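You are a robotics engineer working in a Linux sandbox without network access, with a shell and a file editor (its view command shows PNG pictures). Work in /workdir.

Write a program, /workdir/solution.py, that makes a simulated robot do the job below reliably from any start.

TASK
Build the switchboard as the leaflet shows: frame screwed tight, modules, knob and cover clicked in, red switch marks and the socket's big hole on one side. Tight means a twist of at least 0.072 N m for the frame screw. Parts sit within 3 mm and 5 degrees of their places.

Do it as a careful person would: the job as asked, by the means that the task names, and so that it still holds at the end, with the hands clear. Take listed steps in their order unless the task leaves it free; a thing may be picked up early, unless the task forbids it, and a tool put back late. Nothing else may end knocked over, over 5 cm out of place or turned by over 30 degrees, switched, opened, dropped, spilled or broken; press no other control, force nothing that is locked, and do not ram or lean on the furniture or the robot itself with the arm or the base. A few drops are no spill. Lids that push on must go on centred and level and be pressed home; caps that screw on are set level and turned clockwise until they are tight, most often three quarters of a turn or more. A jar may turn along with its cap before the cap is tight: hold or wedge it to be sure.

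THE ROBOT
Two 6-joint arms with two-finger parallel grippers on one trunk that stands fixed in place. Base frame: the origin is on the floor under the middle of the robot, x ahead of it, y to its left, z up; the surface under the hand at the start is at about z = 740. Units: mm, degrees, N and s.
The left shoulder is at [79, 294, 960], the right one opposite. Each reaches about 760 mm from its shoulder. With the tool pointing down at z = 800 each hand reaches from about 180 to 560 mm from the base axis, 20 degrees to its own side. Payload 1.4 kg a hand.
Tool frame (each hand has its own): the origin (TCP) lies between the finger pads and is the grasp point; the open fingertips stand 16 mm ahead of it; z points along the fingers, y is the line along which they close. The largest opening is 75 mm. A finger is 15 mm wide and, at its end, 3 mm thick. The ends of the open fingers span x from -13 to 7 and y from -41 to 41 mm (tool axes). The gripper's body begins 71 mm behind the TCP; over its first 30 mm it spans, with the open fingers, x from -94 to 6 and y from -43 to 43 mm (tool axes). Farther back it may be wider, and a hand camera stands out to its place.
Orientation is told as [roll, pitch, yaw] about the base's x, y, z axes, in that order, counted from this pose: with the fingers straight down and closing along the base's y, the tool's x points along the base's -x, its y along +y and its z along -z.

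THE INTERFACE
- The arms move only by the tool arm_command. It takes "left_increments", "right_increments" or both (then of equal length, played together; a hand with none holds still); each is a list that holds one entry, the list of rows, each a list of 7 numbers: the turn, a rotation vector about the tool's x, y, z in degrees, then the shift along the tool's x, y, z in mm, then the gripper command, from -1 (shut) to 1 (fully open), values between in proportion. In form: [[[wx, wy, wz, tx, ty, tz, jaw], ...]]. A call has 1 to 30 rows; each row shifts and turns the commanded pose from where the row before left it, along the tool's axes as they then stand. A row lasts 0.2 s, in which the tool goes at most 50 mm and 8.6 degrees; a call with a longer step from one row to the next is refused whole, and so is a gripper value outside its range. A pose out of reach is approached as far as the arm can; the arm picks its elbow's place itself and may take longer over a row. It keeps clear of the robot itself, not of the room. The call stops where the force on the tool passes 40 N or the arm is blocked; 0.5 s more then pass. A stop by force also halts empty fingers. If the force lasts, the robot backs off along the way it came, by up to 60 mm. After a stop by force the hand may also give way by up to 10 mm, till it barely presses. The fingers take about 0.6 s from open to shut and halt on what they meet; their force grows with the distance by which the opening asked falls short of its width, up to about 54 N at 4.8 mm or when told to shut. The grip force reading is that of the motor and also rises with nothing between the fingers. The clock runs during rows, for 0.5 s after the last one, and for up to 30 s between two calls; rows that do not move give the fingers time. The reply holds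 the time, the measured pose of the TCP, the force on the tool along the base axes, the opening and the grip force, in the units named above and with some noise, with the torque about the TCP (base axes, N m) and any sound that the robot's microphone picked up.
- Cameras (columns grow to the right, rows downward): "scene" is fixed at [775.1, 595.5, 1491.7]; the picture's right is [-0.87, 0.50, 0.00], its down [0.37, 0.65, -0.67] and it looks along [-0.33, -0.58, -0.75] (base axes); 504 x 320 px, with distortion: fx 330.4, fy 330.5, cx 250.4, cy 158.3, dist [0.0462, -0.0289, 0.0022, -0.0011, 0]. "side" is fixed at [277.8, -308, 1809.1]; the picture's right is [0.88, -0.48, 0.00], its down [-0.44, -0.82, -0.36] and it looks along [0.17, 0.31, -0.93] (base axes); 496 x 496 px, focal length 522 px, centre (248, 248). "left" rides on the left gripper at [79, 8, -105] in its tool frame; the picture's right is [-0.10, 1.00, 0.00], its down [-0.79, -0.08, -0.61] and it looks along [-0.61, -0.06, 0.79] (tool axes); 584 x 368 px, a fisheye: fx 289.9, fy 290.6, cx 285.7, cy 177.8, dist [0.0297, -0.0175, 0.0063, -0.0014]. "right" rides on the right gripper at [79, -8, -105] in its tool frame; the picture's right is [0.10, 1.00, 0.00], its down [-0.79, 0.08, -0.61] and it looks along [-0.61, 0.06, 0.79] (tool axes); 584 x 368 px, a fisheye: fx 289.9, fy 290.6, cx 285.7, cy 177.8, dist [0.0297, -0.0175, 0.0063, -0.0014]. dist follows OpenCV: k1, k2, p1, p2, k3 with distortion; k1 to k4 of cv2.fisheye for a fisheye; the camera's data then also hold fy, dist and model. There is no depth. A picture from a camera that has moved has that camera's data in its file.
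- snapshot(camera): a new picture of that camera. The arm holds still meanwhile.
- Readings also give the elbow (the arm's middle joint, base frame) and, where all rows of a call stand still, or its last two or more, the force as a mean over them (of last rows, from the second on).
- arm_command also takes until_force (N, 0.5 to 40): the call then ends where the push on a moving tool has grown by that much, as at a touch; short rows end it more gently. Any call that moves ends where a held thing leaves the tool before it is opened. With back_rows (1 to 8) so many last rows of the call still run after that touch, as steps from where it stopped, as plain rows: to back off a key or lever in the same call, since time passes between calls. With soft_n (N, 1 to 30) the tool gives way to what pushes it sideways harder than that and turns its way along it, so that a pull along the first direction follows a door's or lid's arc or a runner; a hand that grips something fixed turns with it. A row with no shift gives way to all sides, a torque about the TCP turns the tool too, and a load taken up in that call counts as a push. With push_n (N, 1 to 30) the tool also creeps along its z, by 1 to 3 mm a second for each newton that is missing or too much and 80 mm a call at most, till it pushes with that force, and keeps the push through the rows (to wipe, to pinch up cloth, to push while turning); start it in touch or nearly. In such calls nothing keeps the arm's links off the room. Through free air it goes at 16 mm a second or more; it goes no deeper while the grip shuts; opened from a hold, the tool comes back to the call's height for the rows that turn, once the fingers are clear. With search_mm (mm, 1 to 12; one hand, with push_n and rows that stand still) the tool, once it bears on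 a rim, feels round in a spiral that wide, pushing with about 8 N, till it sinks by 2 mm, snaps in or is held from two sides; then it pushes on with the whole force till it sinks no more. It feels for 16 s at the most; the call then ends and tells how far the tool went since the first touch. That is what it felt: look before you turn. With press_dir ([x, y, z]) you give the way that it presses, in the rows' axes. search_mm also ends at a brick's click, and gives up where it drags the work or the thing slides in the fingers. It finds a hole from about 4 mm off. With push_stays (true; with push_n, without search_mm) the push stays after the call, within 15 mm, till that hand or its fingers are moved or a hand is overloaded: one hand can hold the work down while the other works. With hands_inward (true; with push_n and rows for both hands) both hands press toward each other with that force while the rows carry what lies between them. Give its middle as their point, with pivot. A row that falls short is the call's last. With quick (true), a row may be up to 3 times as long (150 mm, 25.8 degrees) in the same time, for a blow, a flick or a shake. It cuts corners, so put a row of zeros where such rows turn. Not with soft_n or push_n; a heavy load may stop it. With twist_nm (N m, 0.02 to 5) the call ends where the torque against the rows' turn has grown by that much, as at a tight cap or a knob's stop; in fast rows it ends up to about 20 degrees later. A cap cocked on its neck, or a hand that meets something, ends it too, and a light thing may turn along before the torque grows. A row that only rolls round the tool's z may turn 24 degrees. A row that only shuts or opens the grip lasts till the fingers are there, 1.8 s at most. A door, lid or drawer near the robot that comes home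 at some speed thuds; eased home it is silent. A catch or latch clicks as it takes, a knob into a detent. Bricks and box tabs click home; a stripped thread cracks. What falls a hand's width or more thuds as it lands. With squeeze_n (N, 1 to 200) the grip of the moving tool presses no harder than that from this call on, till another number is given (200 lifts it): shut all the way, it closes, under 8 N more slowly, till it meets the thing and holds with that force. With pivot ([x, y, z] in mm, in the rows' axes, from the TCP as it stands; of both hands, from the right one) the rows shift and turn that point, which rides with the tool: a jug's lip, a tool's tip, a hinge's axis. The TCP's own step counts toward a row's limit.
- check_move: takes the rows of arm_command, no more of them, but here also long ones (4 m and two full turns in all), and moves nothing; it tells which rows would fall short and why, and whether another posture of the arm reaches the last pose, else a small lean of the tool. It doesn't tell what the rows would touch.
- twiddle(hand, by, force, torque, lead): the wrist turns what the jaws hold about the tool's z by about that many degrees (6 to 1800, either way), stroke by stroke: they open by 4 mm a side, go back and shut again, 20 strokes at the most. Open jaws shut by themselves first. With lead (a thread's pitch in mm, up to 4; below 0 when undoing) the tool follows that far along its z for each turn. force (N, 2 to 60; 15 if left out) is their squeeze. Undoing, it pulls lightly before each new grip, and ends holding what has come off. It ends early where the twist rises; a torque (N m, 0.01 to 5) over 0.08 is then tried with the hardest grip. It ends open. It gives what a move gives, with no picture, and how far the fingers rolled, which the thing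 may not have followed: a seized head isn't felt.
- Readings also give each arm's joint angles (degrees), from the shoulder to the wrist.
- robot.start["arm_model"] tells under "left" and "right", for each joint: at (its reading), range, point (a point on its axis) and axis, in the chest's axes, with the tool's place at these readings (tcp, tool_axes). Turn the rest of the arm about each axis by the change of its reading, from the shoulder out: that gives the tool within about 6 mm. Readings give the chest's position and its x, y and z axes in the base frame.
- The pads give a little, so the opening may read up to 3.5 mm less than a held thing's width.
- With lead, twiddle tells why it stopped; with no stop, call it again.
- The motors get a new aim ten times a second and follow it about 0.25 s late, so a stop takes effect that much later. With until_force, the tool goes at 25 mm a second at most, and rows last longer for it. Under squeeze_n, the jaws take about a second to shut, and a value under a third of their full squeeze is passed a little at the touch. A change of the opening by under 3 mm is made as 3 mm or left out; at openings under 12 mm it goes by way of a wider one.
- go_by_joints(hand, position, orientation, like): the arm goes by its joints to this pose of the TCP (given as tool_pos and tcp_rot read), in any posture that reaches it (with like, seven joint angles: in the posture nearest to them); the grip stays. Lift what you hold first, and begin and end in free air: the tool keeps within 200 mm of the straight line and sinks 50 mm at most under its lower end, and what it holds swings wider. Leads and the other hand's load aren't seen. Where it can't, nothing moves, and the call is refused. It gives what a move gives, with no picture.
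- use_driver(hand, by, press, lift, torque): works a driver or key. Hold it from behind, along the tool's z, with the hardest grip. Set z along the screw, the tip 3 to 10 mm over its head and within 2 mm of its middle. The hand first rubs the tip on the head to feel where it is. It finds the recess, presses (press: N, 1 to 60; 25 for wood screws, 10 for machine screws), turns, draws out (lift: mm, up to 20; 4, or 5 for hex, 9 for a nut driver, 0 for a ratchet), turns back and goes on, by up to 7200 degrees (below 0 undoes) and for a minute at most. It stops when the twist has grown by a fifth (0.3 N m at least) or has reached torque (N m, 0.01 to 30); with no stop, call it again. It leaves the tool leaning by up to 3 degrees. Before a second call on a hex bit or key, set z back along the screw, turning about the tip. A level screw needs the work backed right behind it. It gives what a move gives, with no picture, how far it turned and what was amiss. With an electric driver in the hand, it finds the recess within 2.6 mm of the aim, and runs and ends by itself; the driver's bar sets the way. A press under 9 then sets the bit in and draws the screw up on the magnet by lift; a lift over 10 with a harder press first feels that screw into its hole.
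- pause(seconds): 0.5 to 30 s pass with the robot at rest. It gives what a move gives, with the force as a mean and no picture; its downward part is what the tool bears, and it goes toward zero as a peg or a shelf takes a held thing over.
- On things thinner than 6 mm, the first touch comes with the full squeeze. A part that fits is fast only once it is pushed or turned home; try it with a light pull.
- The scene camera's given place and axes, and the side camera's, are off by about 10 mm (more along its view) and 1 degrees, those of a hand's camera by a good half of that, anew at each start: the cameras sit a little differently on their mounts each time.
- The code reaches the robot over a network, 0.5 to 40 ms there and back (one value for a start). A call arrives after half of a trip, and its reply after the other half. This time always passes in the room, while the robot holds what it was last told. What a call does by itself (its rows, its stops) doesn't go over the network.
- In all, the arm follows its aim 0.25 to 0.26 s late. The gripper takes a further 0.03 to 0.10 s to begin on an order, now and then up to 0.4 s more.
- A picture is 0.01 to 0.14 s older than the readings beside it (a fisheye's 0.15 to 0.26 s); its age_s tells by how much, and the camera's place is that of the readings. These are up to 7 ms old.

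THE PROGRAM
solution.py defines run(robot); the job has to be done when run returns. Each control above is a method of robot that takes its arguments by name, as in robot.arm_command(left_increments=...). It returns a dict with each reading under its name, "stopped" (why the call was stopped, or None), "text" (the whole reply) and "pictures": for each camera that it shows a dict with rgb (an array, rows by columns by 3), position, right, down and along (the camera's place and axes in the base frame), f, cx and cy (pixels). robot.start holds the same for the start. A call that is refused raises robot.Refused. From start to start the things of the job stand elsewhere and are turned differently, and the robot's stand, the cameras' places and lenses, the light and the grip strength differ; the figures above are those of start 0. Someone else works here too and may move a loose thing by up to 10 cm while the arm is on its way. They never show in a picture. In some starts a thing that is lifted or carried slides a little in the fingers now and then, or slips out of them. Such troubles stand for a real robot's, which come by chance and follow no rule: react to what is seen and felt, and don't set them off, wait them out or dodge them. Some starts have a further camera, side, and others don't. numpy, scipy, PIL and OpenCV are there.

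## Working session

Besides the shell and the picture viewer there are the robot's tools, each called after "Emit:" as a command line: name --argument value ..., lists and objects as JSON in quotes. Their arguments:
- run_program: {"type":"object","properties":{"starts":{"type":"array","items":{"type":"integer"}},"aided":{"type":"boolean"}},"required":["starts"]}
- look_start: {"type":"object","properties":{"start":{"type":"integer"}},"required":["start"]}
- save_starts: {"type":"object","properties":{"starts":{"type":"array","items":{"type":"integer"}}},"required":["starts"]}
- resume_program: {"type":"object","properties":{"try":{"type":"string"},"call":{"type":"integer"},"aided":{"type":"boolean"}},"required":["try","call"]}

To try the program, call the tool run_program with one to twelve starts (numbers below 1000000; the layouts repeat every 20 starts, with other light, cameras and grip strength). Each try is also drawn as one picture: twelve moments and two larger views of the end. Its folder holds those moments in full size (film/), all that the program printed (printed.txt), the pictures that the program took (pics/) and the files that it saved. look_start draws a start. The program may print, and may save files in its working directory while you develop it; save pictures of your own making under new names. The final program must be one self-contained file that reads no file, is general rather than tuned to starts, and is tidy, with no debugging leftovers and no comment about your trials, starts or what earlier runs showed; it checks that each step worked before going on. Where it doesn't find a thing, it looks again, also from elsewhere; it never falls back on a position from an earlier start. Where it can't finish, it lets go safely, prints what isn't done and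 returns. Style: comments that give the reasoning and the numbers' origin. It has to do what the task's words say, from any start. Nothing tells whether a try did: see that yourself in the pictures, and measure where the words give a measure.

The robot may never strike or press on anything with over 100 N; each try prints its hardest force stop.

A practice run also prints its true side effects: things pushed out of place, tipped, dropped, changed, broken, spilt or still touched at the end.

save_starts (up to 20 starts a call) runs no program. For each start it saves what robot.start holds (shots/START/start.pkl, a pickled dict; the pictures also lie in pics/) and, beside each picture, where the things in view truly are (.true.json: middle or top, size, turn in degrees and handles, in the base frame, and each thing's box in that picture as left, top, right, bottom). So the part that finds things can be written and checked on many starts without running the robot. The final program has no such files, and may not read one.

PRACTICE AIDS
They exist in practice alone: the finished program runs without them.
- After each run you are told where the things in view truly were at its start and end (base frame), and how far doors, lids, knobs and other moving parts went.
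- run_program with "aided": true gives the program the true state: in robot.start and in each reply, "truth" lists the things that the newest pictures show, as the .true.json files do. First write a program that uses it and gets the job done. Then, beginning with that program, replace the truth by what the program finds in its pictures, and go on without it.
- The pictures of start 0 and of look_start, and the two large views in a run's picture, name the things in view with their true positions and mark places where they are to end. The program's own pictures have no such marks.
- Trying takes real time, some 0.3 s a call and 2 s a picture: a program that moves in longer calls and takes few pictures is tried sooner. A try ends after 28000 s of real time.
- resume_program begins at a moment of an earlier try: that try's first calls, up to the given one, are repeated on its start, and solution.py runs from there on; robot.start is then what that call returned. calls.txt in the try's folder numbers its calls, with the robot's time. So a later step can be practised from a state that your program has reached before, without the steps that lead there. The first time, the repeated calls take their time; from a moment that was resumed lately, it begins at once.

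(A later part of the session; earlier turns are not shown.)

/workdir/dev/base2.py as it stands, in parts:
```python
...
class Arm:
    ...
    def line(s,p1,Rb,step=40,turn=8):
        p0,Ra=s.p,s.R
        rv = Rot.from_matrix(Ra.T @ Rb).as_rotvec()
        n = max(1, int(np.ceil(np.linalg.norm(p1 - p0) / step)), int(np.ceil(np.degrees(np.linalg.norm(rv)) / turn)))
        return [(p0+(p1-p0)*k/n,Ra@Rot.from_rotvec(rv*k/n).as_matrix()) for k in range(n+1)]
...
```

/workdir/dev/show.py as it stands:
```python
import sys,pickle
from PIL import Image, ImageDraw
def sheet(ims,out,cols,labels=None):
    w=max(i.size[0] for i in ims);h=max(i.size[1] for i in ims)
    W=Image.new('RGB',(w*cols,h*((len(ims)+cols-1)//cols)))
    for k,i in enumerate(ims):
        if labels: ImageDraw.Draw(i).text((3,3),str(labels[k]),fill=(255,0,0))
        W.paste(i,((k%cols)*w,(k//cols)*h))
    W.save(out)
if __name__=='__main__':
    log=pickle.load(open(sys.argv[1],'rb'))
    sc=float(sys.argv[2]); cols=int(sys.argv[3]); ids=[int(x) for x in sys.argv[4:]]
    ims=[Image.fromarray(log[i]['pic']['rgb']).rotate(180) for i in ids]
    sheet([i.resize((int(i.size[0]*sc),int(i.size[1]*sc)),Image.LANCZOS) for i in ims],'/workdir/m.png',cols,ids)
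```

View /workdir/m.png

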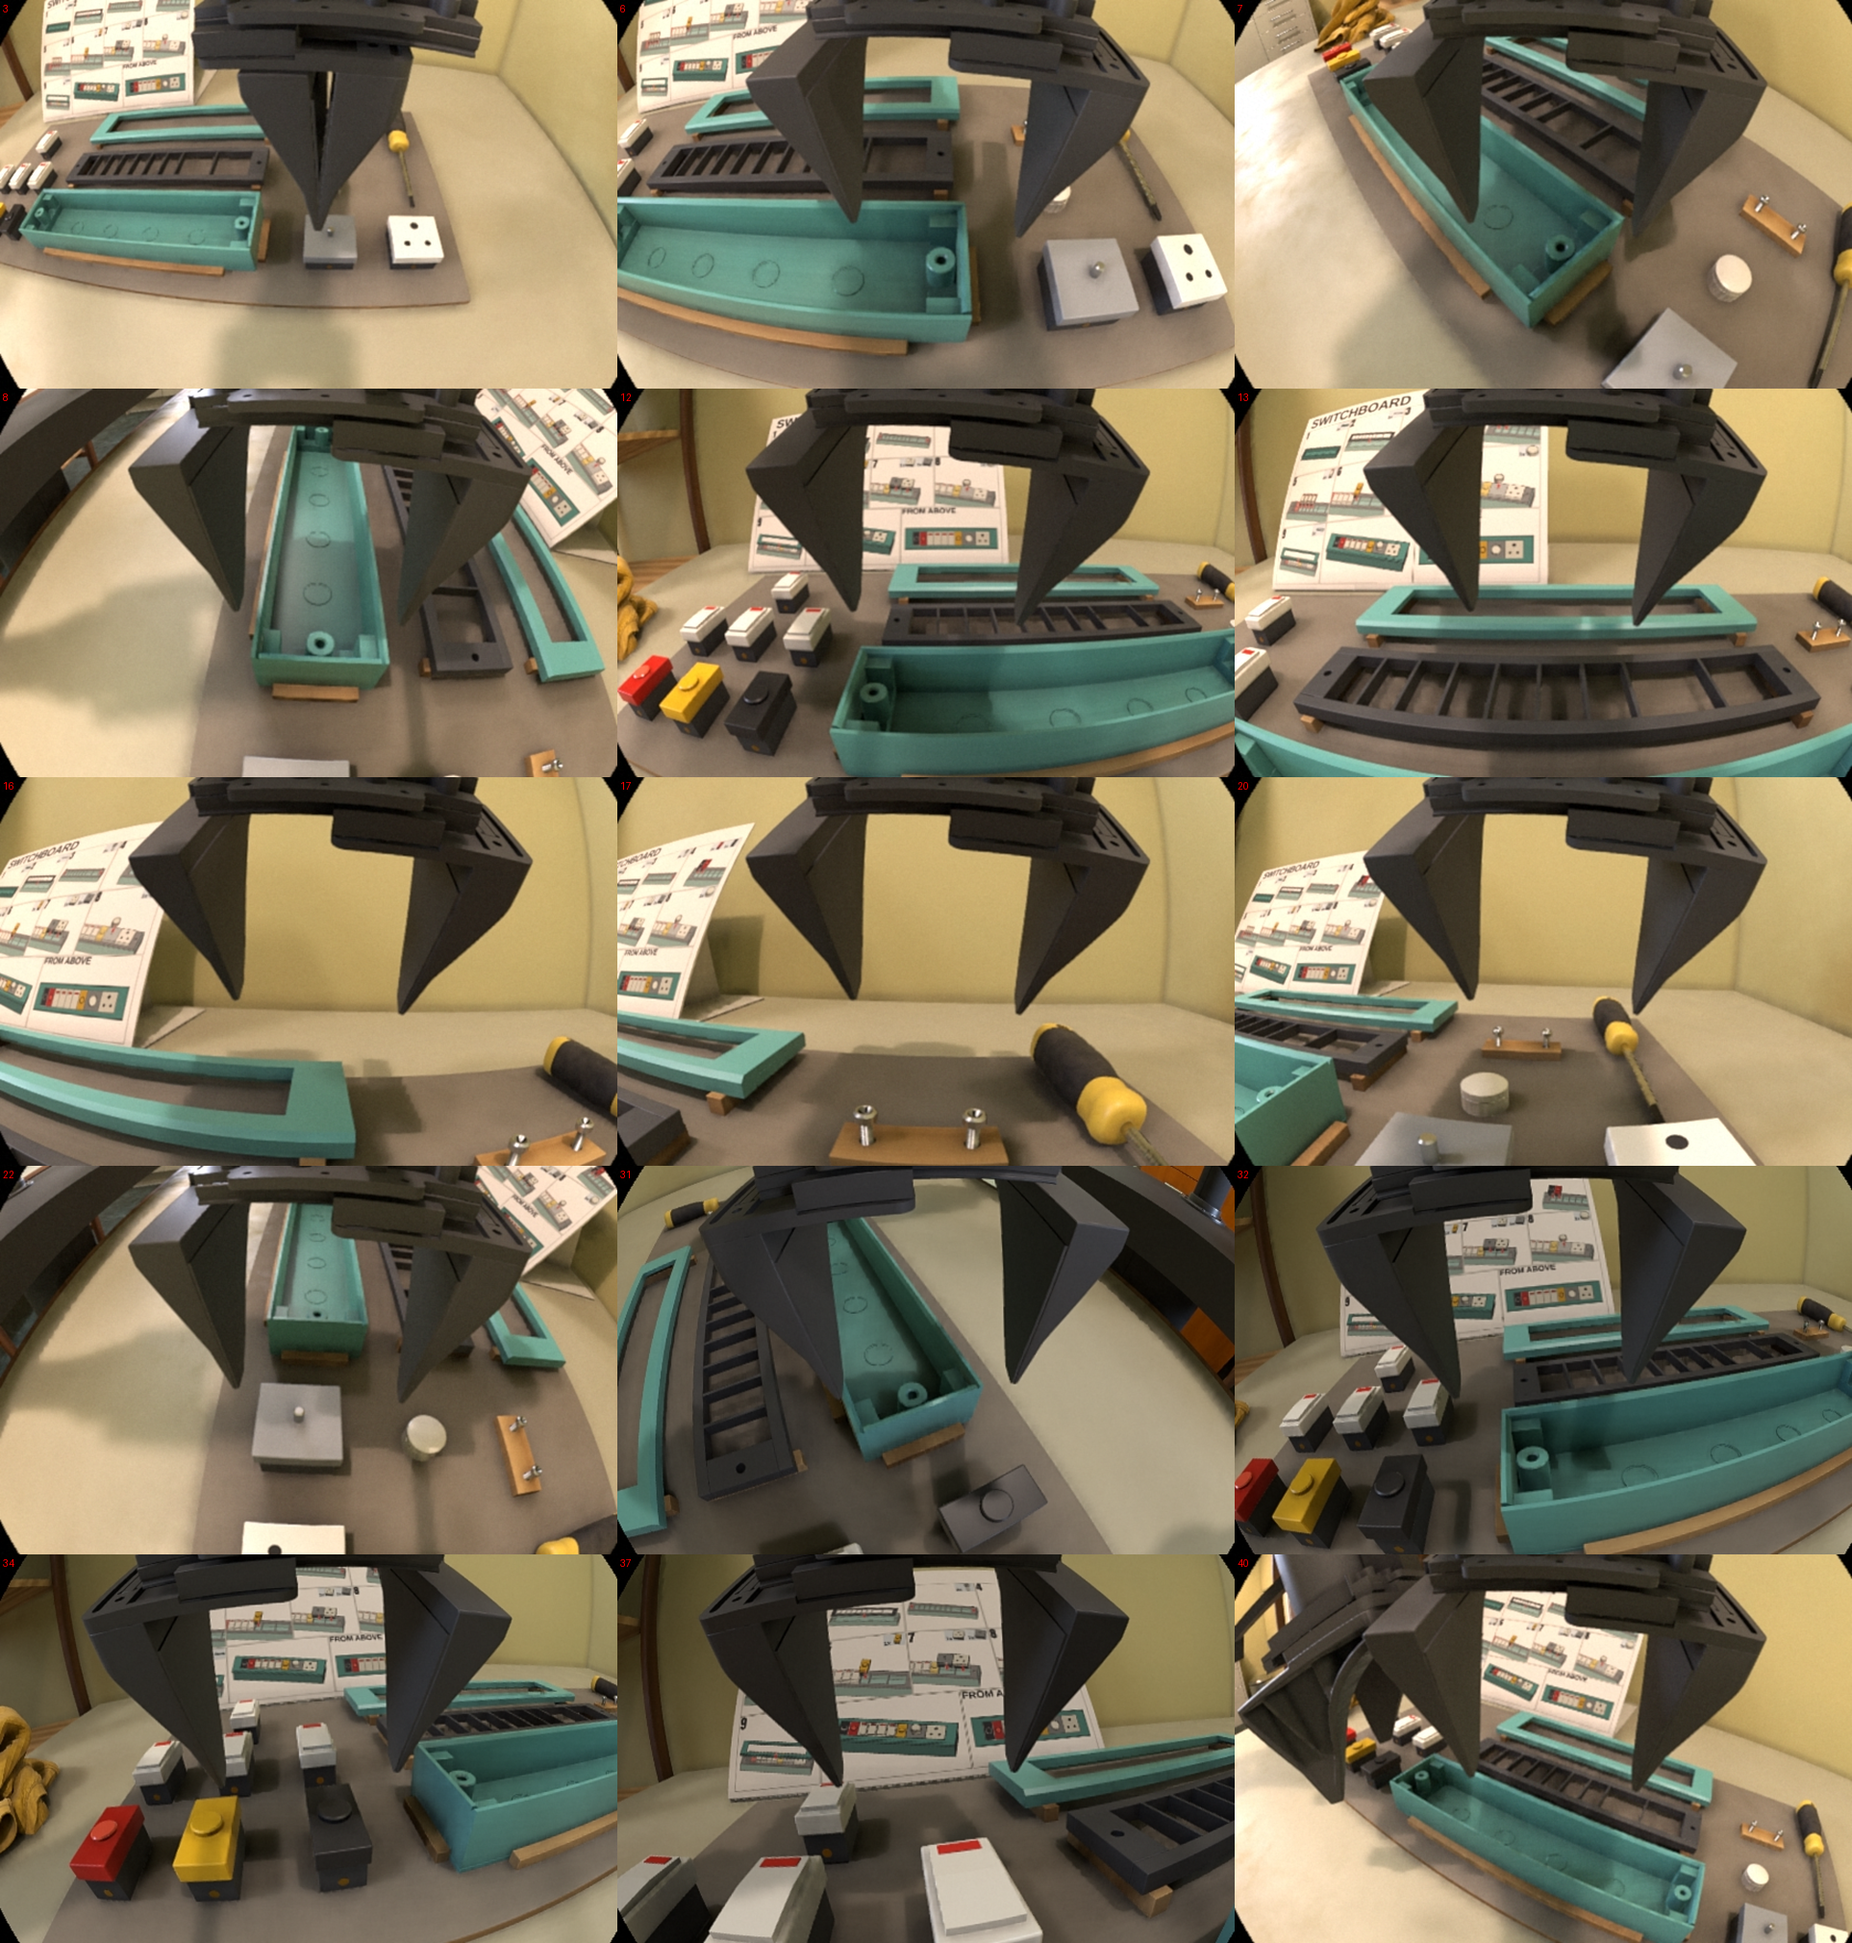

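```bash
cd /workdir && cat > dev/zoom.py <<'E'
import pickle,numpy as np,cv2
from PIL import Image, ImageDraw
def zoom(rgb,box,sc,gamma=1.0,grid=20):
    x0,y0,x1,y1=box
    a=(255*(rgb[y0:y1,x0:x1]/255.)**gamma).astype(np.uint8)
    im=Image.fromarray(cv2.resize(a,None,fx=sc,fy=sc,interpolation=cv2.INTER_CUBIC))
    d=ImageDraw.Draw(im)
    if grid:
      for x in range((x0//grid+1)*grid,x1,grid):
        d.text(((x-x0+.5)*sc+2,2),str(x),fill=(255,0,0))
        for y in range((y0//grid+1)*grid,y1,grid):
            X,Y=(x-x0+.5)*sc,(y-y0+.5)*sc
            d.line([X-2,Y,X+2,Y],fill=(255,0,0)); d.line([X,Y-2,X,Y+2],fill=(255,0,0))
      for y in range((y0//grid+1)*grid,y1,grid): d.text((2,(y-y0+.5)*sc),str(y),fill=(255,0,0))
    return im
E
cat > dev/f1.py <<'E'
from zoom import *
from show import sheet
log=pickle.load(open('../runs/004_start0/log.pkl','rb'))
print([(i,l['cam'],l['r'][l['cam']+'_grip_width']) for i,l in enumerate(log) if i<5 or 22<i<28])
sheet([zoom(log[16]['pic']['rgb'],(70,130,480,368),3,0.7),zoom(log[3]['pic']['rgb'],(70,130,480,368),3,0.7)],'../m.png',1)
E
cd dev; python3 f1.py
```

```text
[(0, 'right', 75.0), (1, 'right', 50.0), (2, 'right', 25.0), (3, 'right', 0.0), (4, 'right', 74.8), (23, 'left', 75.0), (24, 'left', 50.0), (25, 'left', 25.0), (26, 'left', 0.0), (27, 'left', 74.8)]
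```

View /workdir/m.png

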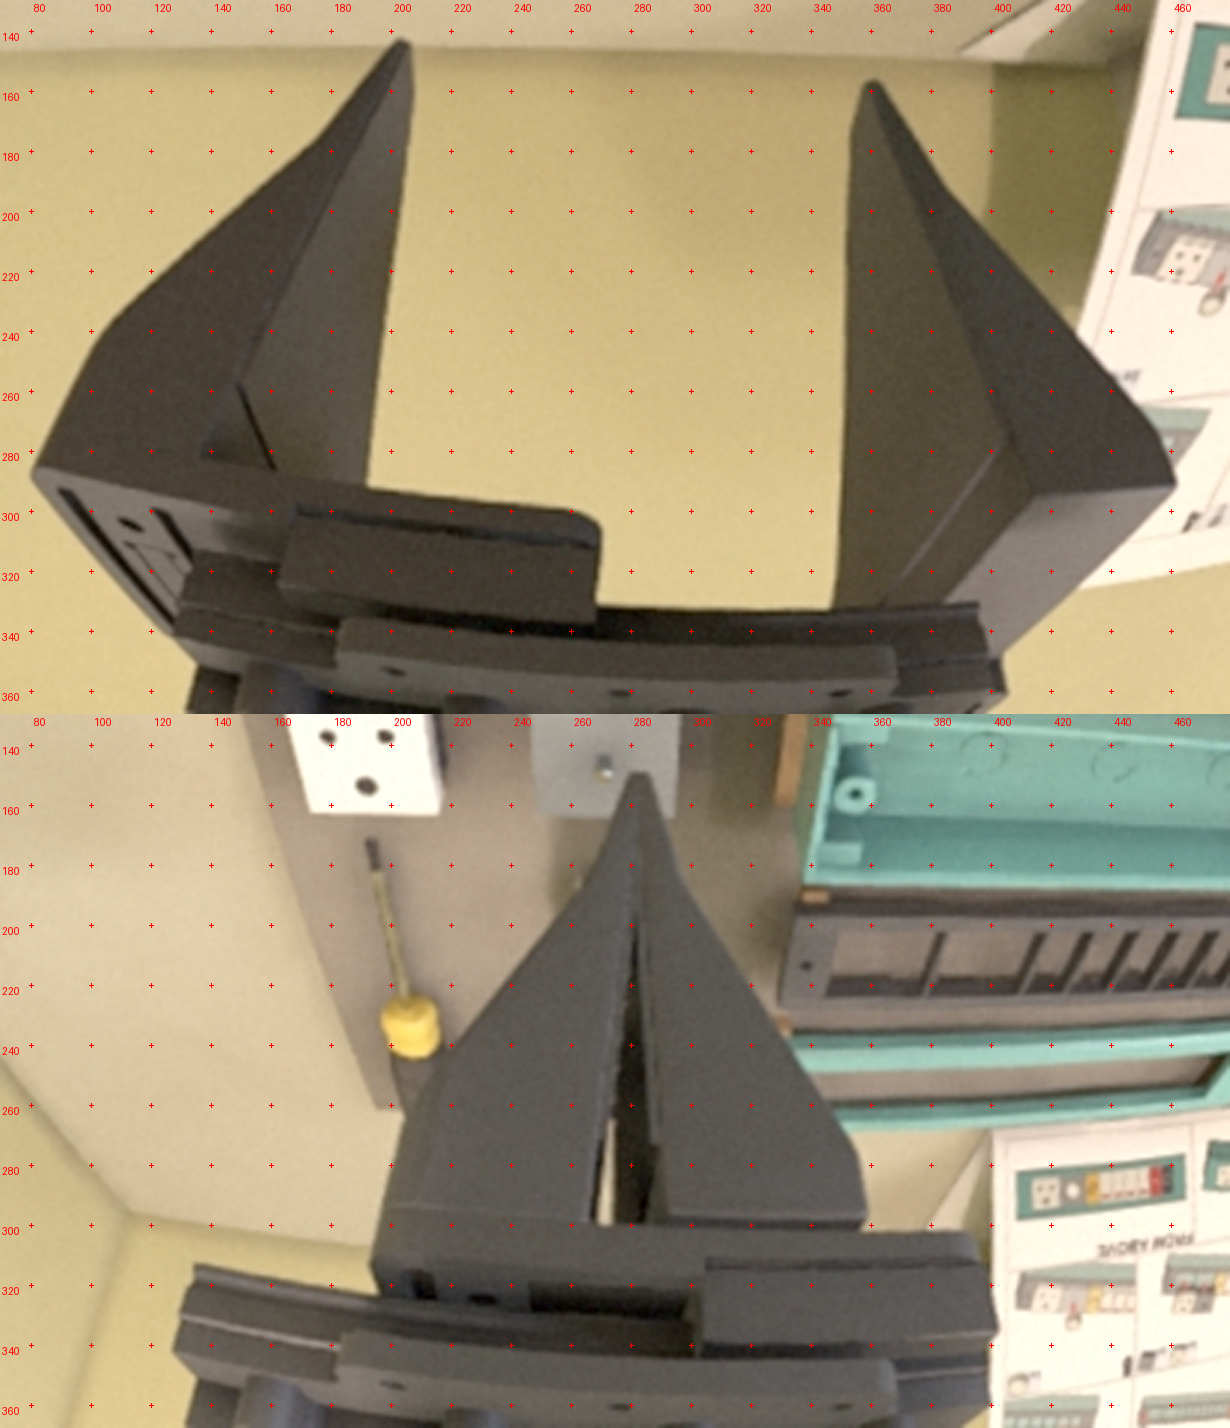

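```bash
cd /workdir && cat > dev/vis.py <<'E'
import numpy as np, cv2
from scipy.spatial.transform import Rotation as Rot

def rod(a, t):
    x,y,z=a; c,s=np.cos(t),np.sin(t); C=1-c
    return np.array([[c+x*x*C,x*y*C-z*s,x*z*C+y*s],[y*x*C+z*s,c+y*y*C,y*z*C-x*s],[z*x*C-y*s,z*y*C+x*s,c+z*z*C]])
def expm(v):
    t=np.linalg.norm(v)
    return np.eye(3) if t<1e-12 else rod(np.asarray(v)/t,t)
def logm(R): return Rot.from_matrix(R).as_rotvec()
def pose(p=(0,0,0),R=None):
    T=np.eye(4); T[:3,3]=p
    if R is not None: T[:3,:3]=R
    return T
def inv(T): return pose(-T[:3,:3].T@T[:3,3],T[:3,:3].T)
def apply(T,X): return np.asarray(X)@T[:3,:3].T+T[:3,3]
def Rz(d): return rod((0,0,1),np.radians(d))
def Ry(d): return rod((0,1,0),np.radians(d))
def Rx(d): return rod((1,0,0),np.radians(d))
R0 = np.diag([-1.0, 1.0, -1.0])
def rpy_to_R(rpy): return Rot.from_euler('xyz', rpy, degrees=True).as_matrix() @ R0
def delta(A,B):
    "shift mm, turn deg of A from B, outer axes"
    return np.r_[A[:3,3]-B[:3,3],np.degrees(logm(A[:3,:3]@B[:3,:3].T))]

class Pic:
    def __init__(s,d):
        s.rgb=d['rgb']; s.h,s.w=s.rgb.shape[:2]
        s.f=np.array([d['f'],d.get('fy',d['f'])]); s.c=np.array([d['cx'],d['cy']])
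        s.model=d.get('model'); s.k=np.array(d.get('dist',np.zeros(5)),float)
        s.read=pose(d['position'],Rot.from_matrix(np.c_[d['right'],d['down'],d['along']]).as_matrix())
        s.T=s.read.copy()
        s.img=cv2.GaussianBlur(s.rgb.astype(np.float32),(0,0),0.6)
    def pix(s,C):
        x,y,z=C[...,0],C[...,1],C[...,2]; k=s.k
        if s.model=='fisheye':
            r=np.hypot(x,y)+1e-9; t=np.arctan2(r,z); t2=np.minimum(t*t,2.0)
            g=t*(1+t2*(k[0]+t2*(k[1]+t2*(k[2]+t2*k[3]))))/r
            u=np.stack([x*g,y*g],-1)
        else:
            z=np.maximum(z,1e-3); x,y=x/z,y/z; r2=np.minimum(x*x+y*y,1.5)
            g=1+r2*(k[0]+r2*(k[1]+r2*k[4]))
            u=np.stack([x*g+2*k[2]*x*y+k[3]*(r2+2*x*x),y*g+k[2]*(r2+2*y*y)+2*k[3]*x*y],-1)
        return u*s.f+s.c
    def project(s,X,T=None):
        T=s.T if T is None else T
        return s.pix((np.asarray(X,float)-T[:3,3])@T[:3,:3])
    def dirs(s,u):
        u=np.asarray(u,float).reshape(-1,2); K=np.array([[s.f[0],0,s.c[0]],[0,s.f[1],s.c[1]],[0,0,1]])
        if s.model=='fisheye':
            m=(u-s.c)/s.f; rd=np.linalg.norm(m,axis=1)+1e-12; t=rd.copy(); k=s.k
            for _ in range(5):
                t2=t*t; t=rd/(1+t2*(k[0]+t2*(k[1]+t2*(k[2]+t2*k[3]))))
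            return np.c_[m*(np.sin(t)/rd)[:,None],np.cos(t)]
        m=cv2.undistortPoints(u[:,None],K,s.k)[:,0]; d=np.c_[m,np.ones(len(m))]
        return d/np.linalg.norm(d,axis=1)[:,None]
    def rays(s,u): return s.dirs(u)@s.T[:3,:3].T
    def on_level(s,u,z):
        d=s.rays(u); o=s.T[:3,3]
        return o+d*((z-o[2])/d[:,2])[:,None]
    def sample(s,img,u):
        sh=u.shape[:-1]; u=u.reshape(-1,2); h,w=img.shape[:2]
        x=np.clip(u[:,0],0,w-1.001); y=np.clip(u[:,1],0,h-1.001)
        i=x.astype(int); j=y.astype(int); a=(x-i); b=(y-j)
        if img.ndim==3: a=a[:,None]; b=b[:,None]
        v=(img[j,i]*(1-a)+img[j,i+1]*a)*(1-b)+(img[j+1,i]*(1-a)+img[j+1,i+1]*a)*b
        return v.reshape(sh+img.shape[2:])
def tool_read(r,arm): return pose(r[arm+'_tool_pos'],rpy_to_R(r[arm+'_tcp_rot']))
E
cat > dev/f2.py <<'E'
from vis import *
import pickle
np.set_printoptions(precision=2,suppress=True,linewidth=200)
log=pickle.load(open('../runs/004_start0/log.pkl','rb'))
for i in (16,3,23,34):
    l=log[i]; print(l['cam']); print(inv(tool_read(l['r'],l['cam']))@Pic(l['pic']).read)
l=log[16]; P=Pic(l['pic']); P.T=inv(tool_read(l['r'],'right'))@P.read
from scipy.optimize import least_squares
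def tri(obs):
    def f(X): return np.concatenate([P.project([X[0],sg*(X[1]+w/2),X[2]])-u for sg,w,u in obs])
    r=least_squares(f,[0,0,0]); print(r.x,r.fun)
tri([(-1,75,(204,143)),(1,75,(360,156)),(1,0,(285,149)),(-1,0,(281,149))])
tri([(-1,75,(175,177)),(1,75,(386,193)),(1,0,(298,187)),(-1,0,(265,187))])
tri([(-1,75,(107,235)),(-1,0,(215,243))])
tri([(1,75,(452,267)),(1,0,(352,267))])
tri([(1,75,(462,291)),(1,0,(359,296))])
tri([(-1,75,(80,286)),(-1,0,(195,293))])
tri([(-1,75,(207.5,160)),(1,75,(353,172))])
tri([(-1,75,(149,257)),(1,75,(407,272))])
tri([(-1,75,(270,303)),(-1,0,(395,303))])
tri([(1,75,(413,294)),(1,0,(292,296))])
# inner far edge lies in the pad plane y=+-w/2
for sg,u in ((-1,(192,291)),(1,(348,333)),(1,(350,250)),(-1,(200,230))):
    d=P.rays([u])[0];o=P.T[:3,3]; print(o+d*(sg*37.5-o[1])/d[1])
E
cd dev; python3 f2.py
```

```text
right
[[   0.1    -0.79   -0.61   79.79]
 [   1.      0.08    0.06   -8.97]
 [  -0.     -0.61    0.79 -104.49]
 [   0.      0.      0.      1.  ]]
right
[[   0.1    -0.79   -0.61   79.28]
 [   1.      0.08    0.06   -8.96]
 [   0.     -0.61    0.79 -104.32]
 [   0.      0.      0.      1.  ]]
left
[[  -0.1    -0.79   -0.61   79.3 ]
 [   1.     -0.08   -0.06    7.86]
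 [   0.     -0.61    0.79 -105.3 ]
 [   0.      0.      0.      1.  ]]
left
[[  -0.1    -0.79   -0.61   78.67]
 [   1.     -0.08   -0.06    7.65]
 [  -0.     -0.61    0.79 -105.6 ]
 [   0.      0.      0.      1.  ]]
[ 1.61  2.17 21.  ] [6.9  0.58 2.43 0.19 7.12 0.74 2.66 0.03]
[ 1.65  8.29 -8.94] [ 8.31  1.48  2.54  0.98  9.6   1.19  4.04 -1.72]
[  9.01  23.83 -49.24] [ 0.48 -2.98 -0.27  2.78]
[  8.41  18.56 -54.22] [-0.06 -1.1  -0.01  0.97]
[  7.23  19.62 -63.73] [-0.08 -0.74  0.01  0.65]
[  5.59  27.29 -66.7 ] [ 1.81 -7.28 -0.86  6.68]
[-44.48  17.83  71.22] [-0.02  0.22  0.02 -0.23]
[-31.12  25.13 -29.12] [ 0.02 -0.13  0.    0.13]
[  5.67 -31.48 -65.53] [ 0.01 -0.09  0.01  0.1 ]
[  7.4   -0.02 -63.78] [ 0.02  0.39  0.01 -0.35]
[-28.93 -37.5  -45.14]
[-62.07  37.5  -47.09]
[-38.73  37.5   -9.21]
[-17.52 -37.5  -20.52]
```

```bash
cd /workdir && cat > dev/f3.py <<'E'
# finger outline + camera mount bundle over all starts
from vis import *
import pickle
from scipy.optimize import least_squares
np.set_printoptions(precision=2,suppress=True,linewidth=200)
def nominal(arm):
    sg=1 if arm=='left' else -1
    R=Rot.from_matrix(np.c_[[-0.1*sg,1,0],[-0.788,-0.079*sg,-0.611],[-0.608,-0.061*sg,0.791]]).as_matrix()
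    return pose([79.2,8.2*sg,-105.0],R)
data=[]
for s in range(20):
    st=pickle.load(open(f'../shots/{s}/start.pkl','rb'))
    for a in ('left','right'): data.append(((s,a),st[a+'_grip_width'],Pic(st['pictures'][a]),tool_read(st,a)))
for a in ('left','right'):
    M=[inv(d[3])@d[2].read for d in data if d[0][1]==a]
    print(a,np.mean([delta(m,nominal(a)) for m in M],0),np.std([delta(m,nominal(a)) for m in M],0))
    print(np.mean(M,0).round(4).tolist())
from zoom import zoom
from show import sheet
sheet([zoom(data[i][2].rgb,(60,120,500,368),1,0.8,0) for i in range(0,24)],'../m.png',4)
E
cd dev; python3 f3.py
```

```text
left [-0.02 -0.54 -0.54  0.03 -0.09 -0.11] [0.99 0.26 1.07 0.05 0.05 0.06]
[[-0.0978, -0.7868, -0.6094, 79.1841], [0.9952, -0.0771, -0.0602, 7.6613], [0.0004, -0.6123, 0.7906, -105.539], [0.0, 0.0, 0.0, 1.0]]
right [-0.41  0.7   0.85  0.01 -0.08  0.14] [0.97 1.22 0.19 0.03 0.05 0.06]
[[0.0972, -0.787, -0.6093, 78.7876], [0.9953, 0.077, 0.0592, -7.5004], [0.0003, -0.6122, 0.7907, -104.1514], [0.0, 0.0, 0.0, 1.0]]
```

View /workdir/m.png

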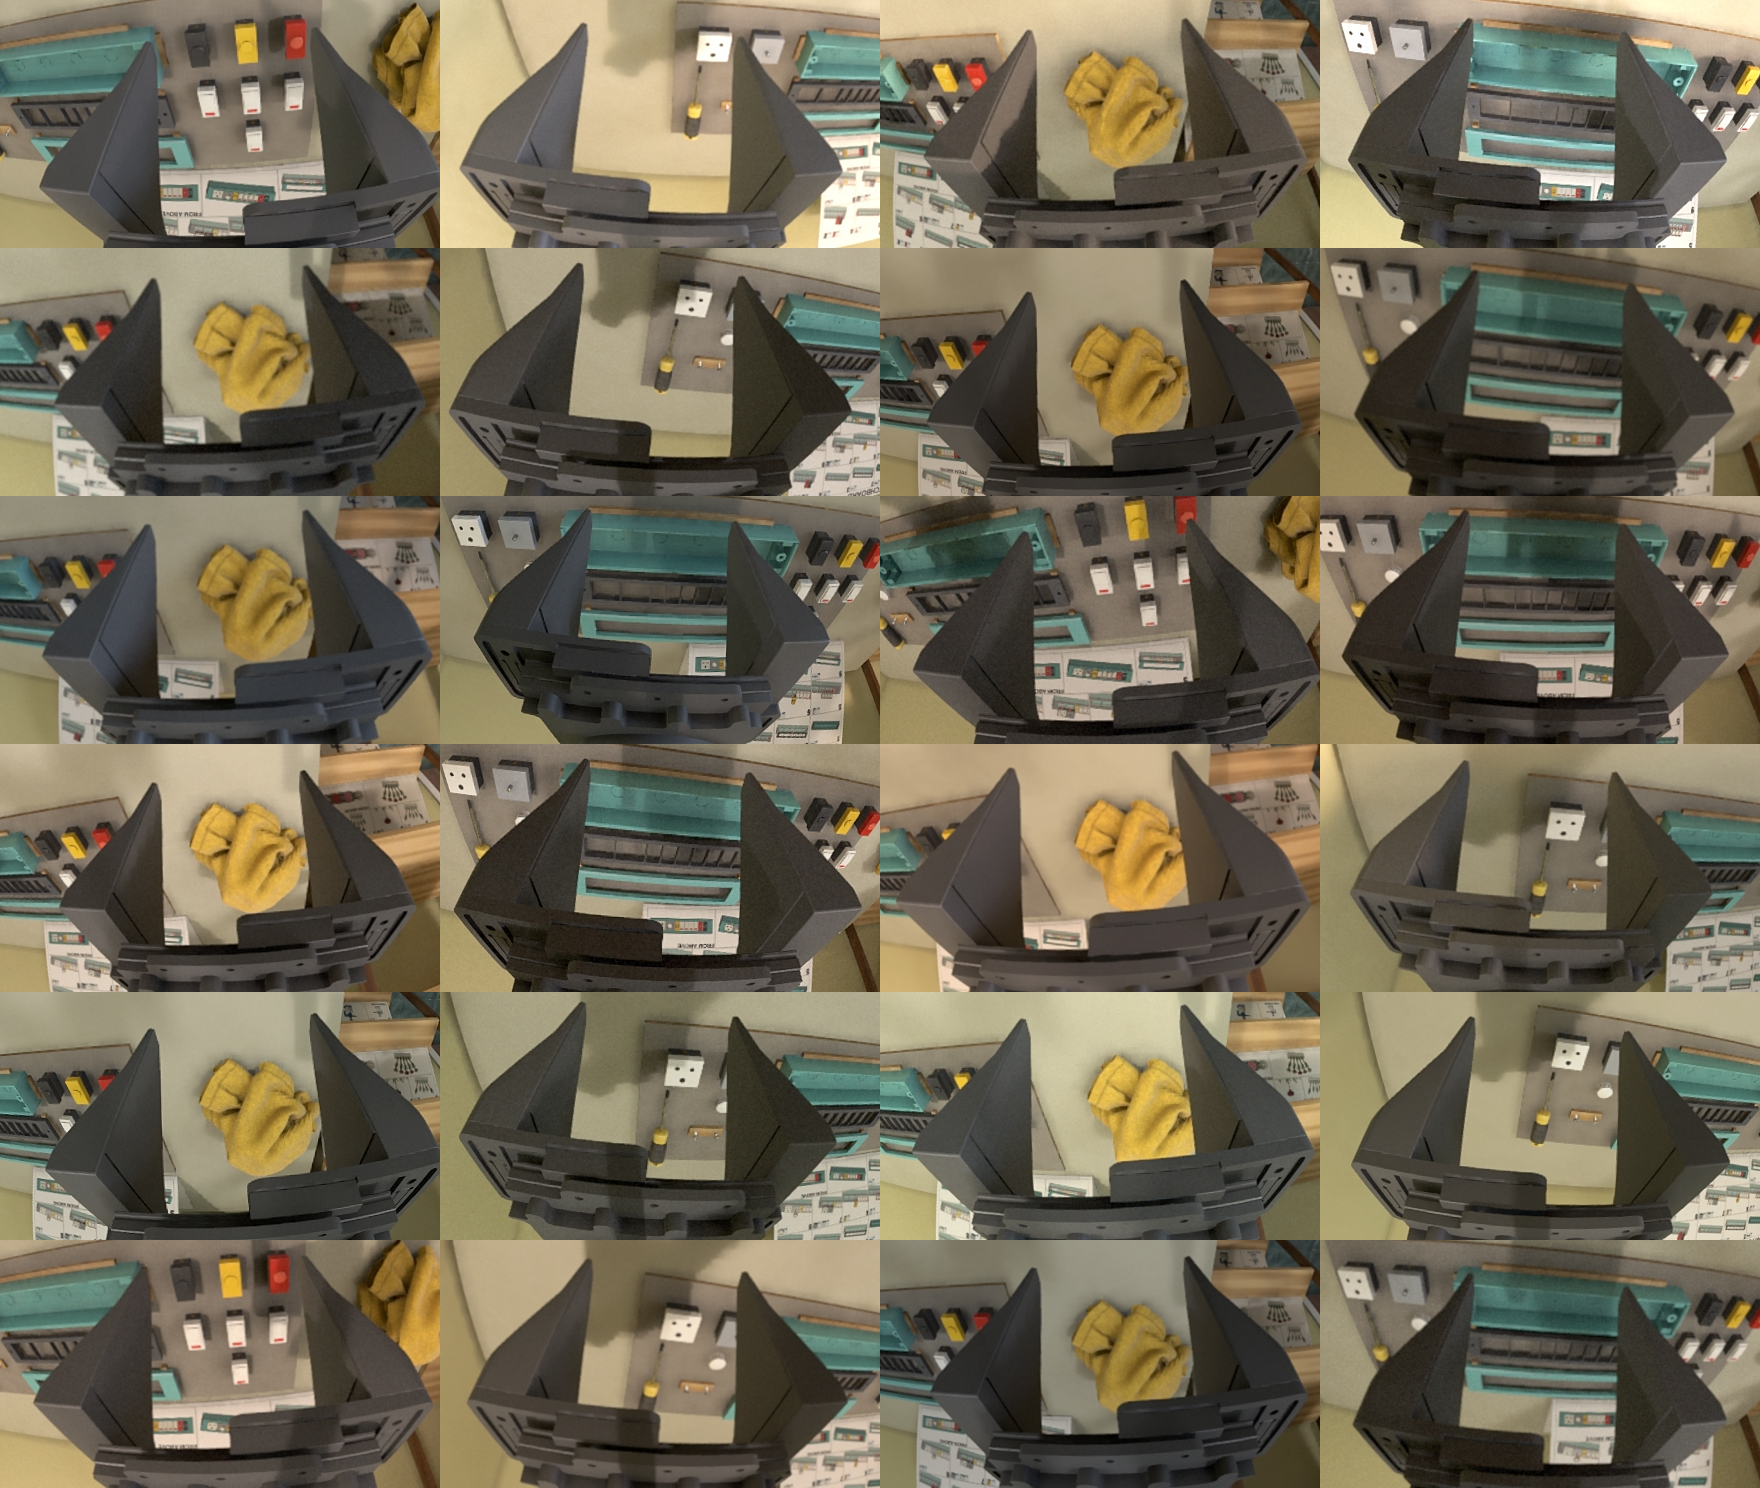

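```bash
cd /workdir && cat >> dev/vis.py <<'E'

def nominal(arm):
    sg=1 if arm=='left' else -1
    R=Rot.from_matrix(np.c_[[-0.0975*sg,0.9952,0],[-0.787,-0.077*sg,-0.6123],[-0.6094,-0.0597*sg,0.7907]]).as_matrix()
    return pose([79.0,7.6*sg,-104.9],R)
def profiles(pic,u,n,reach,img=None):
    "colour gradient (per px) across an edge, at half-pixel steps"
    t=np.arange(-reach-1,reach+1.25,0.5)
    tg=n[:,::-1]*[1,-1]
    U=u[:,None]+t[None,:,None]*n[:,None]
    img=pic.img if img is None else img
    pr=sum(pic.sample(img,U+k*tg[:,None]) for k in (-1,0,1))/3
    return t[1:-1],pr[:,2:]-pr[:,:-2]
def peaks(t,g,keep=4):
    "sub-pixel places and heights of the highest maxima of each row"
    a,b,c=g[:,:-2],g[:,1:-1],g[:,2:]
    hgt=np.where((b>a)&(b>=c)&(b>0),b,0)
    at=t[1:-1]+0.25*(a-c)/np.minimum(a-2*b+c,-1e-6)
    k=np.argsort(-hgt,1)[:,:keep]
    hgt=np.take_along_axis(hgt,k,1)
    return np.where(hgt>0,np.take_along_axis(at,k,1),0),hgt
E
cat > dev/f4.py <<'E'
from vis import *
import pickle
np.set_printoptions(precision=2,suppress=True,linewidth=200)
data=[]
for s in range(20):
    st=pickle.load(open(f'../shots/{s}/start.pkl','rb'))
    for a in ('left','right'): data.append(((s,a),st[a+'_grip_width'],Pic(st['pictures'][a])))
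for s in range(3):
    log=pickle.load(open(f'../runs/004_start{s}/log.pkl','rb'))
    for i in (0,1,2,3,16,17,20,23,24,25,26,37,39):
        l=log[i]; data.append(((s,l['cam']),l['r'][l['cam']+'_grip_width'],Pic(l['pic'])))
V0=dict(tI=(0,0,16),tO=(1,2.2,16),O1=(4,7,-11),F1=(-5,0,12),F2=(-50,1,-35),A2=(9,22,-49),A3=(6,25,-66),B2=(8,18,-54),B3=(7,19,-64),RK=(6,-28,-66),R1=(6,-2,-66))
names=list(V0); V=np.array([V0[n] for n in names],float); Vi=V.copy()
# (finger, from, to, samples, t0, t1, only when wider than)
E=[(sg,a,b,n,t0,t1,wm) for sg in (-1,1) for a,b,n,t0,t1,wm in [('F2','F1',20,.0,.95,20),('F1','tI',4,.15,.85,20),('tI','tO',2,.3,.7,-1),('tO','O1',14,.08,.9,-1)]]
E+=[(-1,'O1','A2',20,.05,.9,-1),(-1,'A2','A3',8,.2,.85,-1),(1,'O1','B2',20,.05,.92,-1),(1,'B2','B3',5,.25,.8,-1),(-1,'RK','R1',8,.05,.5,70)]
def samples(V,w,arm):
    X=[];D=[];S=[]
    for sg,a,b,n,t0,t1,wm in E:
        if w<wm: continue
        A,B=V[names.index(a)],V[names.index(b)]
        m=sg*(1 if arm=='right' else -1)
        t=np.linspace(t0,t1,n)[:,None]
        X.append((A+t*(B-A)+[0,w/2,0])*[1,m,1]); D.append(np.tile((B-A)*[1,m,1]/np.linalg.norm(B-A),(n,1))); S+= [m]*n
    return np.vstack(X),np.vstack(D),np.array(S)
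keys=sorted({d[0] for d in data}); M={k:np.zeros(6) for k in keys}
def mount(k,v): 
    N=nominal(k[1]); return pose(N[:3,3]+v[:3],expm(np.radians(v[3:]))@N[:3,:3])
def geom(P,T,X,D,S):
    u=P.project(X,T); d=P.project(X+0.1*D,T)-u; d/=np.linalg.norm(d,axis=1)[:,None]
    return u,d[:,::-1]*[1,-1]*S[:,None]
for k,w,P in data: P.lum=P.img.mean(2)
# coarse
for k in keys:
    G=np.stack(np.meshgrid(*[np.arange(-10,10.1,1)]*3),-1).reshape(-1,3); sc=np.zeros(len(G))
    for kk,w,P in data:
        if kk!=k: continue
        X,D,S=samples(V,w,k[1]); T=nominal(k[1]); u,n=geom(P,T,X,D,S)
        U=P.project(X[None]-G[:,None],T); b=cv2.GaussianBlur(P.lum,(0,0),1.5)
        sc+=np.tanh((P.sample(b,U+2*n)-P.sample(b,U-2*n))/30).mean(1)
    M[k][:3]=G[sc.argmax()]
print(np.array([M[k][:3] for k in keys]).mean(0))
for it,sig in enumerate([4,3,3,2,2,1.5,1,1,1,.7,.7,.7]):
    nv=V.size; n=nv+6*len(keys); H=np.zeros((n,n)); b=np.zeros(n); res=[]
    for k,w,P in data:
        X,D,S=samples(V,w,k[1]); T=mount(k,M[k]); u,nr=geom(P,T,X,D,S)
        t,g=profiles(P,u,nr,8,P.lum); at,h=peaks(t,g)
        wk=h/(h+8)*np.exp(-at**2/2/sig**2); W=wk.sum(1); r=(wk*at).sum(1)/(W+1e-9); W=W/(W+0.1)
        Jm=np.zeros((len(X),n))
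        for j in range(nv):
            V2=V.copy(); V2.flat[j]+=0.01; Jm[:,j]=((P.project(samples(V2,w,k[1])[0],T)-u)*nr).sum(1)/0.01
        o=nv+6*keys.index(k)
        for j in range(6):
            Jm[:,o+j]=((P.project(X,mount(k,M[k]+0.01*np.eye(6)[j]))-u)*nr).sum(1)/0.01
        H+=Jm.T@(Jm*W[:,None])/0.5**2; b+=Jm.T@(W*r)/0.5**2; res.append(np.c_[r,W])
    pw=np.r_[np.full(nv,1/4.**2),np.tile(1/np.array([3,3,3,.35,.35,.35])**2,len(keys))]
    pw[2]=pw[5]=1/0.3**2 if 0 else pw[2]
    x=np.r_[(V-Vi).ravel(),np.concatenate([M[k] for k in keys])]
    dx=np.linalg.solve(H+np.diag(pw),b-pw*x)
    V+=dx[:nv].reshape(V.shape)
    for i,k in enumerate(keys): M[k]=M[k]+dx[nv+6*i:nv+6*i+6]
    res=np.vstack(res); print(sig,np.sqrt((res[:,0]**2*res[:,1]).sum()/res[:,1].sum()),res[:,1].mean())
for n_,v in zip(names,V): print(n_,v)
A=np.array([M[k] for k in keys]); print(A.mean(0),A.std(0)); print(keys[:6]); print(A[:6])
pickle.dump((dict(zip(names,V)),{k:mount(k,M[k]) for k in keys}),open('fingers.pkl','wb'))
from zoom import *; from show import sheet
ims=[]
for i in (1,6,43,44):
    k,w,P=data[i]; im=zoom(P.rgb,(60,130,500,330),2,0.8,0); d=ImageDraw.Draw(im)
    for x,y in (P.project(samples(V,w,k[1])[0],mount(k,M[k]))-[60,130]+.5)*2: d.point((x-.5,y-.5),fill=(255,0,0))
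    ims.append(im)
sheet(ims,'../m.png',2)
E
cd dev; time python3 f4.py
```

```text
[-3.   -0.03 -1.02]
4 1.8751630899313567 0.8455542193615575
3 1.2457592961099564 0.8385713414866498
3 1.0128978970152658 0.8470460111515545
2 0.8208803730896248 0.8230620734024087
2 0.7696074574391116 0.8282521499927655
1.5 0.666123527738298 0.8141442147795126
1 0.5263135816400915 0.7932369069715197
1 0.4797915033667378 0.8021698580482248
1 0.4541926016577793 0.8060431992728087
0.7 0.38728561840893744 0.7835052796044578
0.7 0.37954073634172725 0.7834314144208158
0.7 0.3774165485555529 0.7837343821362468
tI [ 5.02  0.09 16.13]
tO [ 7.69  1.78 13.12]
O1 [  7.78   6.51 -13.77]
F1 [-7.54 -0.44 12.24]
F2 [-49.78   2.04 -35.24]
A2 [  7.97  21.87 -51.09]
A3 [  4.63  24.24 -65.84]
B2 [  7.84  23.39 -54.31]
B3 [ 12.4   19.35 -59.36]
RK [  8.07 -28.01 -64.66]
R1 [  8.41  -2.02 -64.88]
[-0.29 -0.16  0.01 -0.03 -0.01 -0.06] [4.38 2.84 5.75 0.48 0.47 0.42]
[(0, 'left'), (0, 'right'), (1, 'left'), (1, 'right'), (2, 'left'), (2, 'right')]
[[-0.6  -2.73  9.7  -0.13 -0.36  0.09]
 [ 1.61  3.68  1.28  0.67 -0.1   0.32]
 [-1.42 -1.41 -2.33 -0.07  0.61 -0.71]
 [ 0.12  0.74 -2.47  0.43  0.16  0.21]
 [ 1.33 -2.71 -4.23 -0.38 -0.02 -0.18]
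 [-4.16  2.84  2.51 -0.21  0.03  0.15]]
real	0m20.597s
user	0m29.078s
sys	0m0.531s
```

View /workdir/m.png

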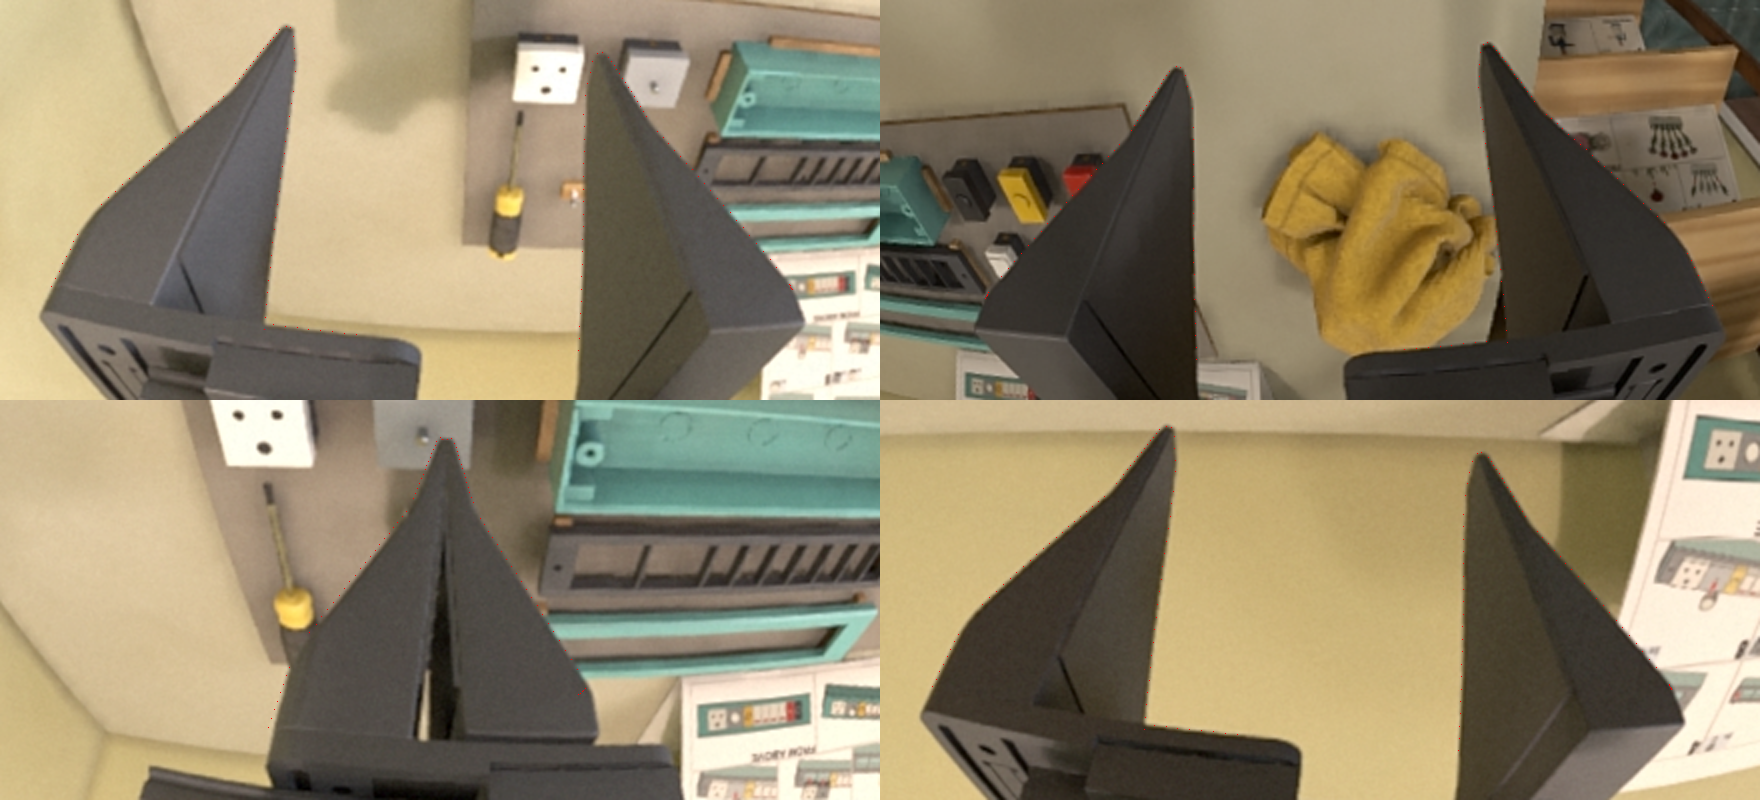

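```bash
cd /workdir/dev && python3 - <<'E'
import re
s=open('f4.py').read()
s=s.replace("V0=dict(tI=(0,0,16),tO=(1,2.2,16),O1=(4,7,-11),F1=(-5,0,12),F2=(-50,1,-35),A2=(9,22,-49),A3=(6,25,-66),B2=(8,18,-54),B3=(7,19,-64),RK=(6,-28,-66),R1=(6,-2,-66))",
"V0=dict(tI=(5,0,16),tO=(6.5,2.2,15),O1=(7,6.5,-13.5),F1=(-8,0,12),F2=(-50,2,-35),A2=(7,21.8,-51),B2=(7,21.8,-51),RK=(7,-28,-65),R1=(7,-2,-65))")
s=s.replace("E+=[(-1,'O1','A2',20,.05,.9,-1),(-1,'A2','A3',8,.2,.85,-1),(1,'O1','B2',20,.05,.92,-1),(1,'B2','B3',5,.25,.8,-1),(-1,'RK','R1',8,.05,.5,70)]",
"E+=[(-1,'O1','A2',20,.05,.9,-1),(1,'O1','A2',20,.05,.9,-1),(-1,'RK','R1',8,.05,.5,70)]")
s=s.replace("np.array([3,3,3,.35,.35,.35])","np.array([4.5,3,5.5,.45,.45,.45])")
s=s.replace("[4,3,3,2,2,1.5,1,1,1,.7,.7,.7]","[3,3,2,2,1.5,1.5,1,1,1,1,.7,.7,.7,.7,.7,.7]")
s=s.replace("for i in (1,6,43,44):","for i in (44,43,52,49):").replace("(60,130,500,330),2,","(160,130,400,260),4,").replace("-[60,130]+.5)*2: d.point((x-.5,y-.5),fill=(255,0,0))","-[160,130]+.5)*4: d.ellipse((x-1.5,y-1.5,x+.5,y+.5),fill=(255,0,0))")
open('f4.py','w').write(s)
E
python3 f4.py | tail -20
```

```text
0.7 0.3656741868602437 0.7913323655251632
0.7 0.36529420725264594 0.7912920022343474
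0.7 0.3648929405835403 0.7912149971971681
tI [ 5.28  0.13 15.99]
tO [ 7.77  1.8  13.1 ]
O1 [  7.85   6.54 -13.75]
F1 [-6.92 -0.45 12.77]
F2 [-49.7    2.02 -35.36]
A2 [  8.13  21.76 -50.96]
B2 [  7.   21.8 -51. ]
RK [  7.86 -28.01 -64.49]
R1 [  8.33  -2.02 -64.78]
[-0.22 -0.16  0.05 -0.02 -0.   -0.05] [4.45 2.69 5.84 0.37 0.35 0.37]
[(0, 'left'), (0, 'right'), (1, 'left'), (1, 'right'), (2, 'left'), (2, 'right')]
[[-0.45 -2.61  9.76 -0.09 -0.4   0.12]
 [ 1.69  3.58  1.3   0.67 -0.09  0.27]
 [-1.32 -1.21 -2.37 -0.01  0.62 -0.66]
 [ 0.24  0.5  -2.47  0.39  0.15  0.12]
 [ 1.3  -2.61 -4.29 -0.36  0.05 -0.14]
 [-4.05  2.64  2.51 -0.25  0.03  0.08]]
```

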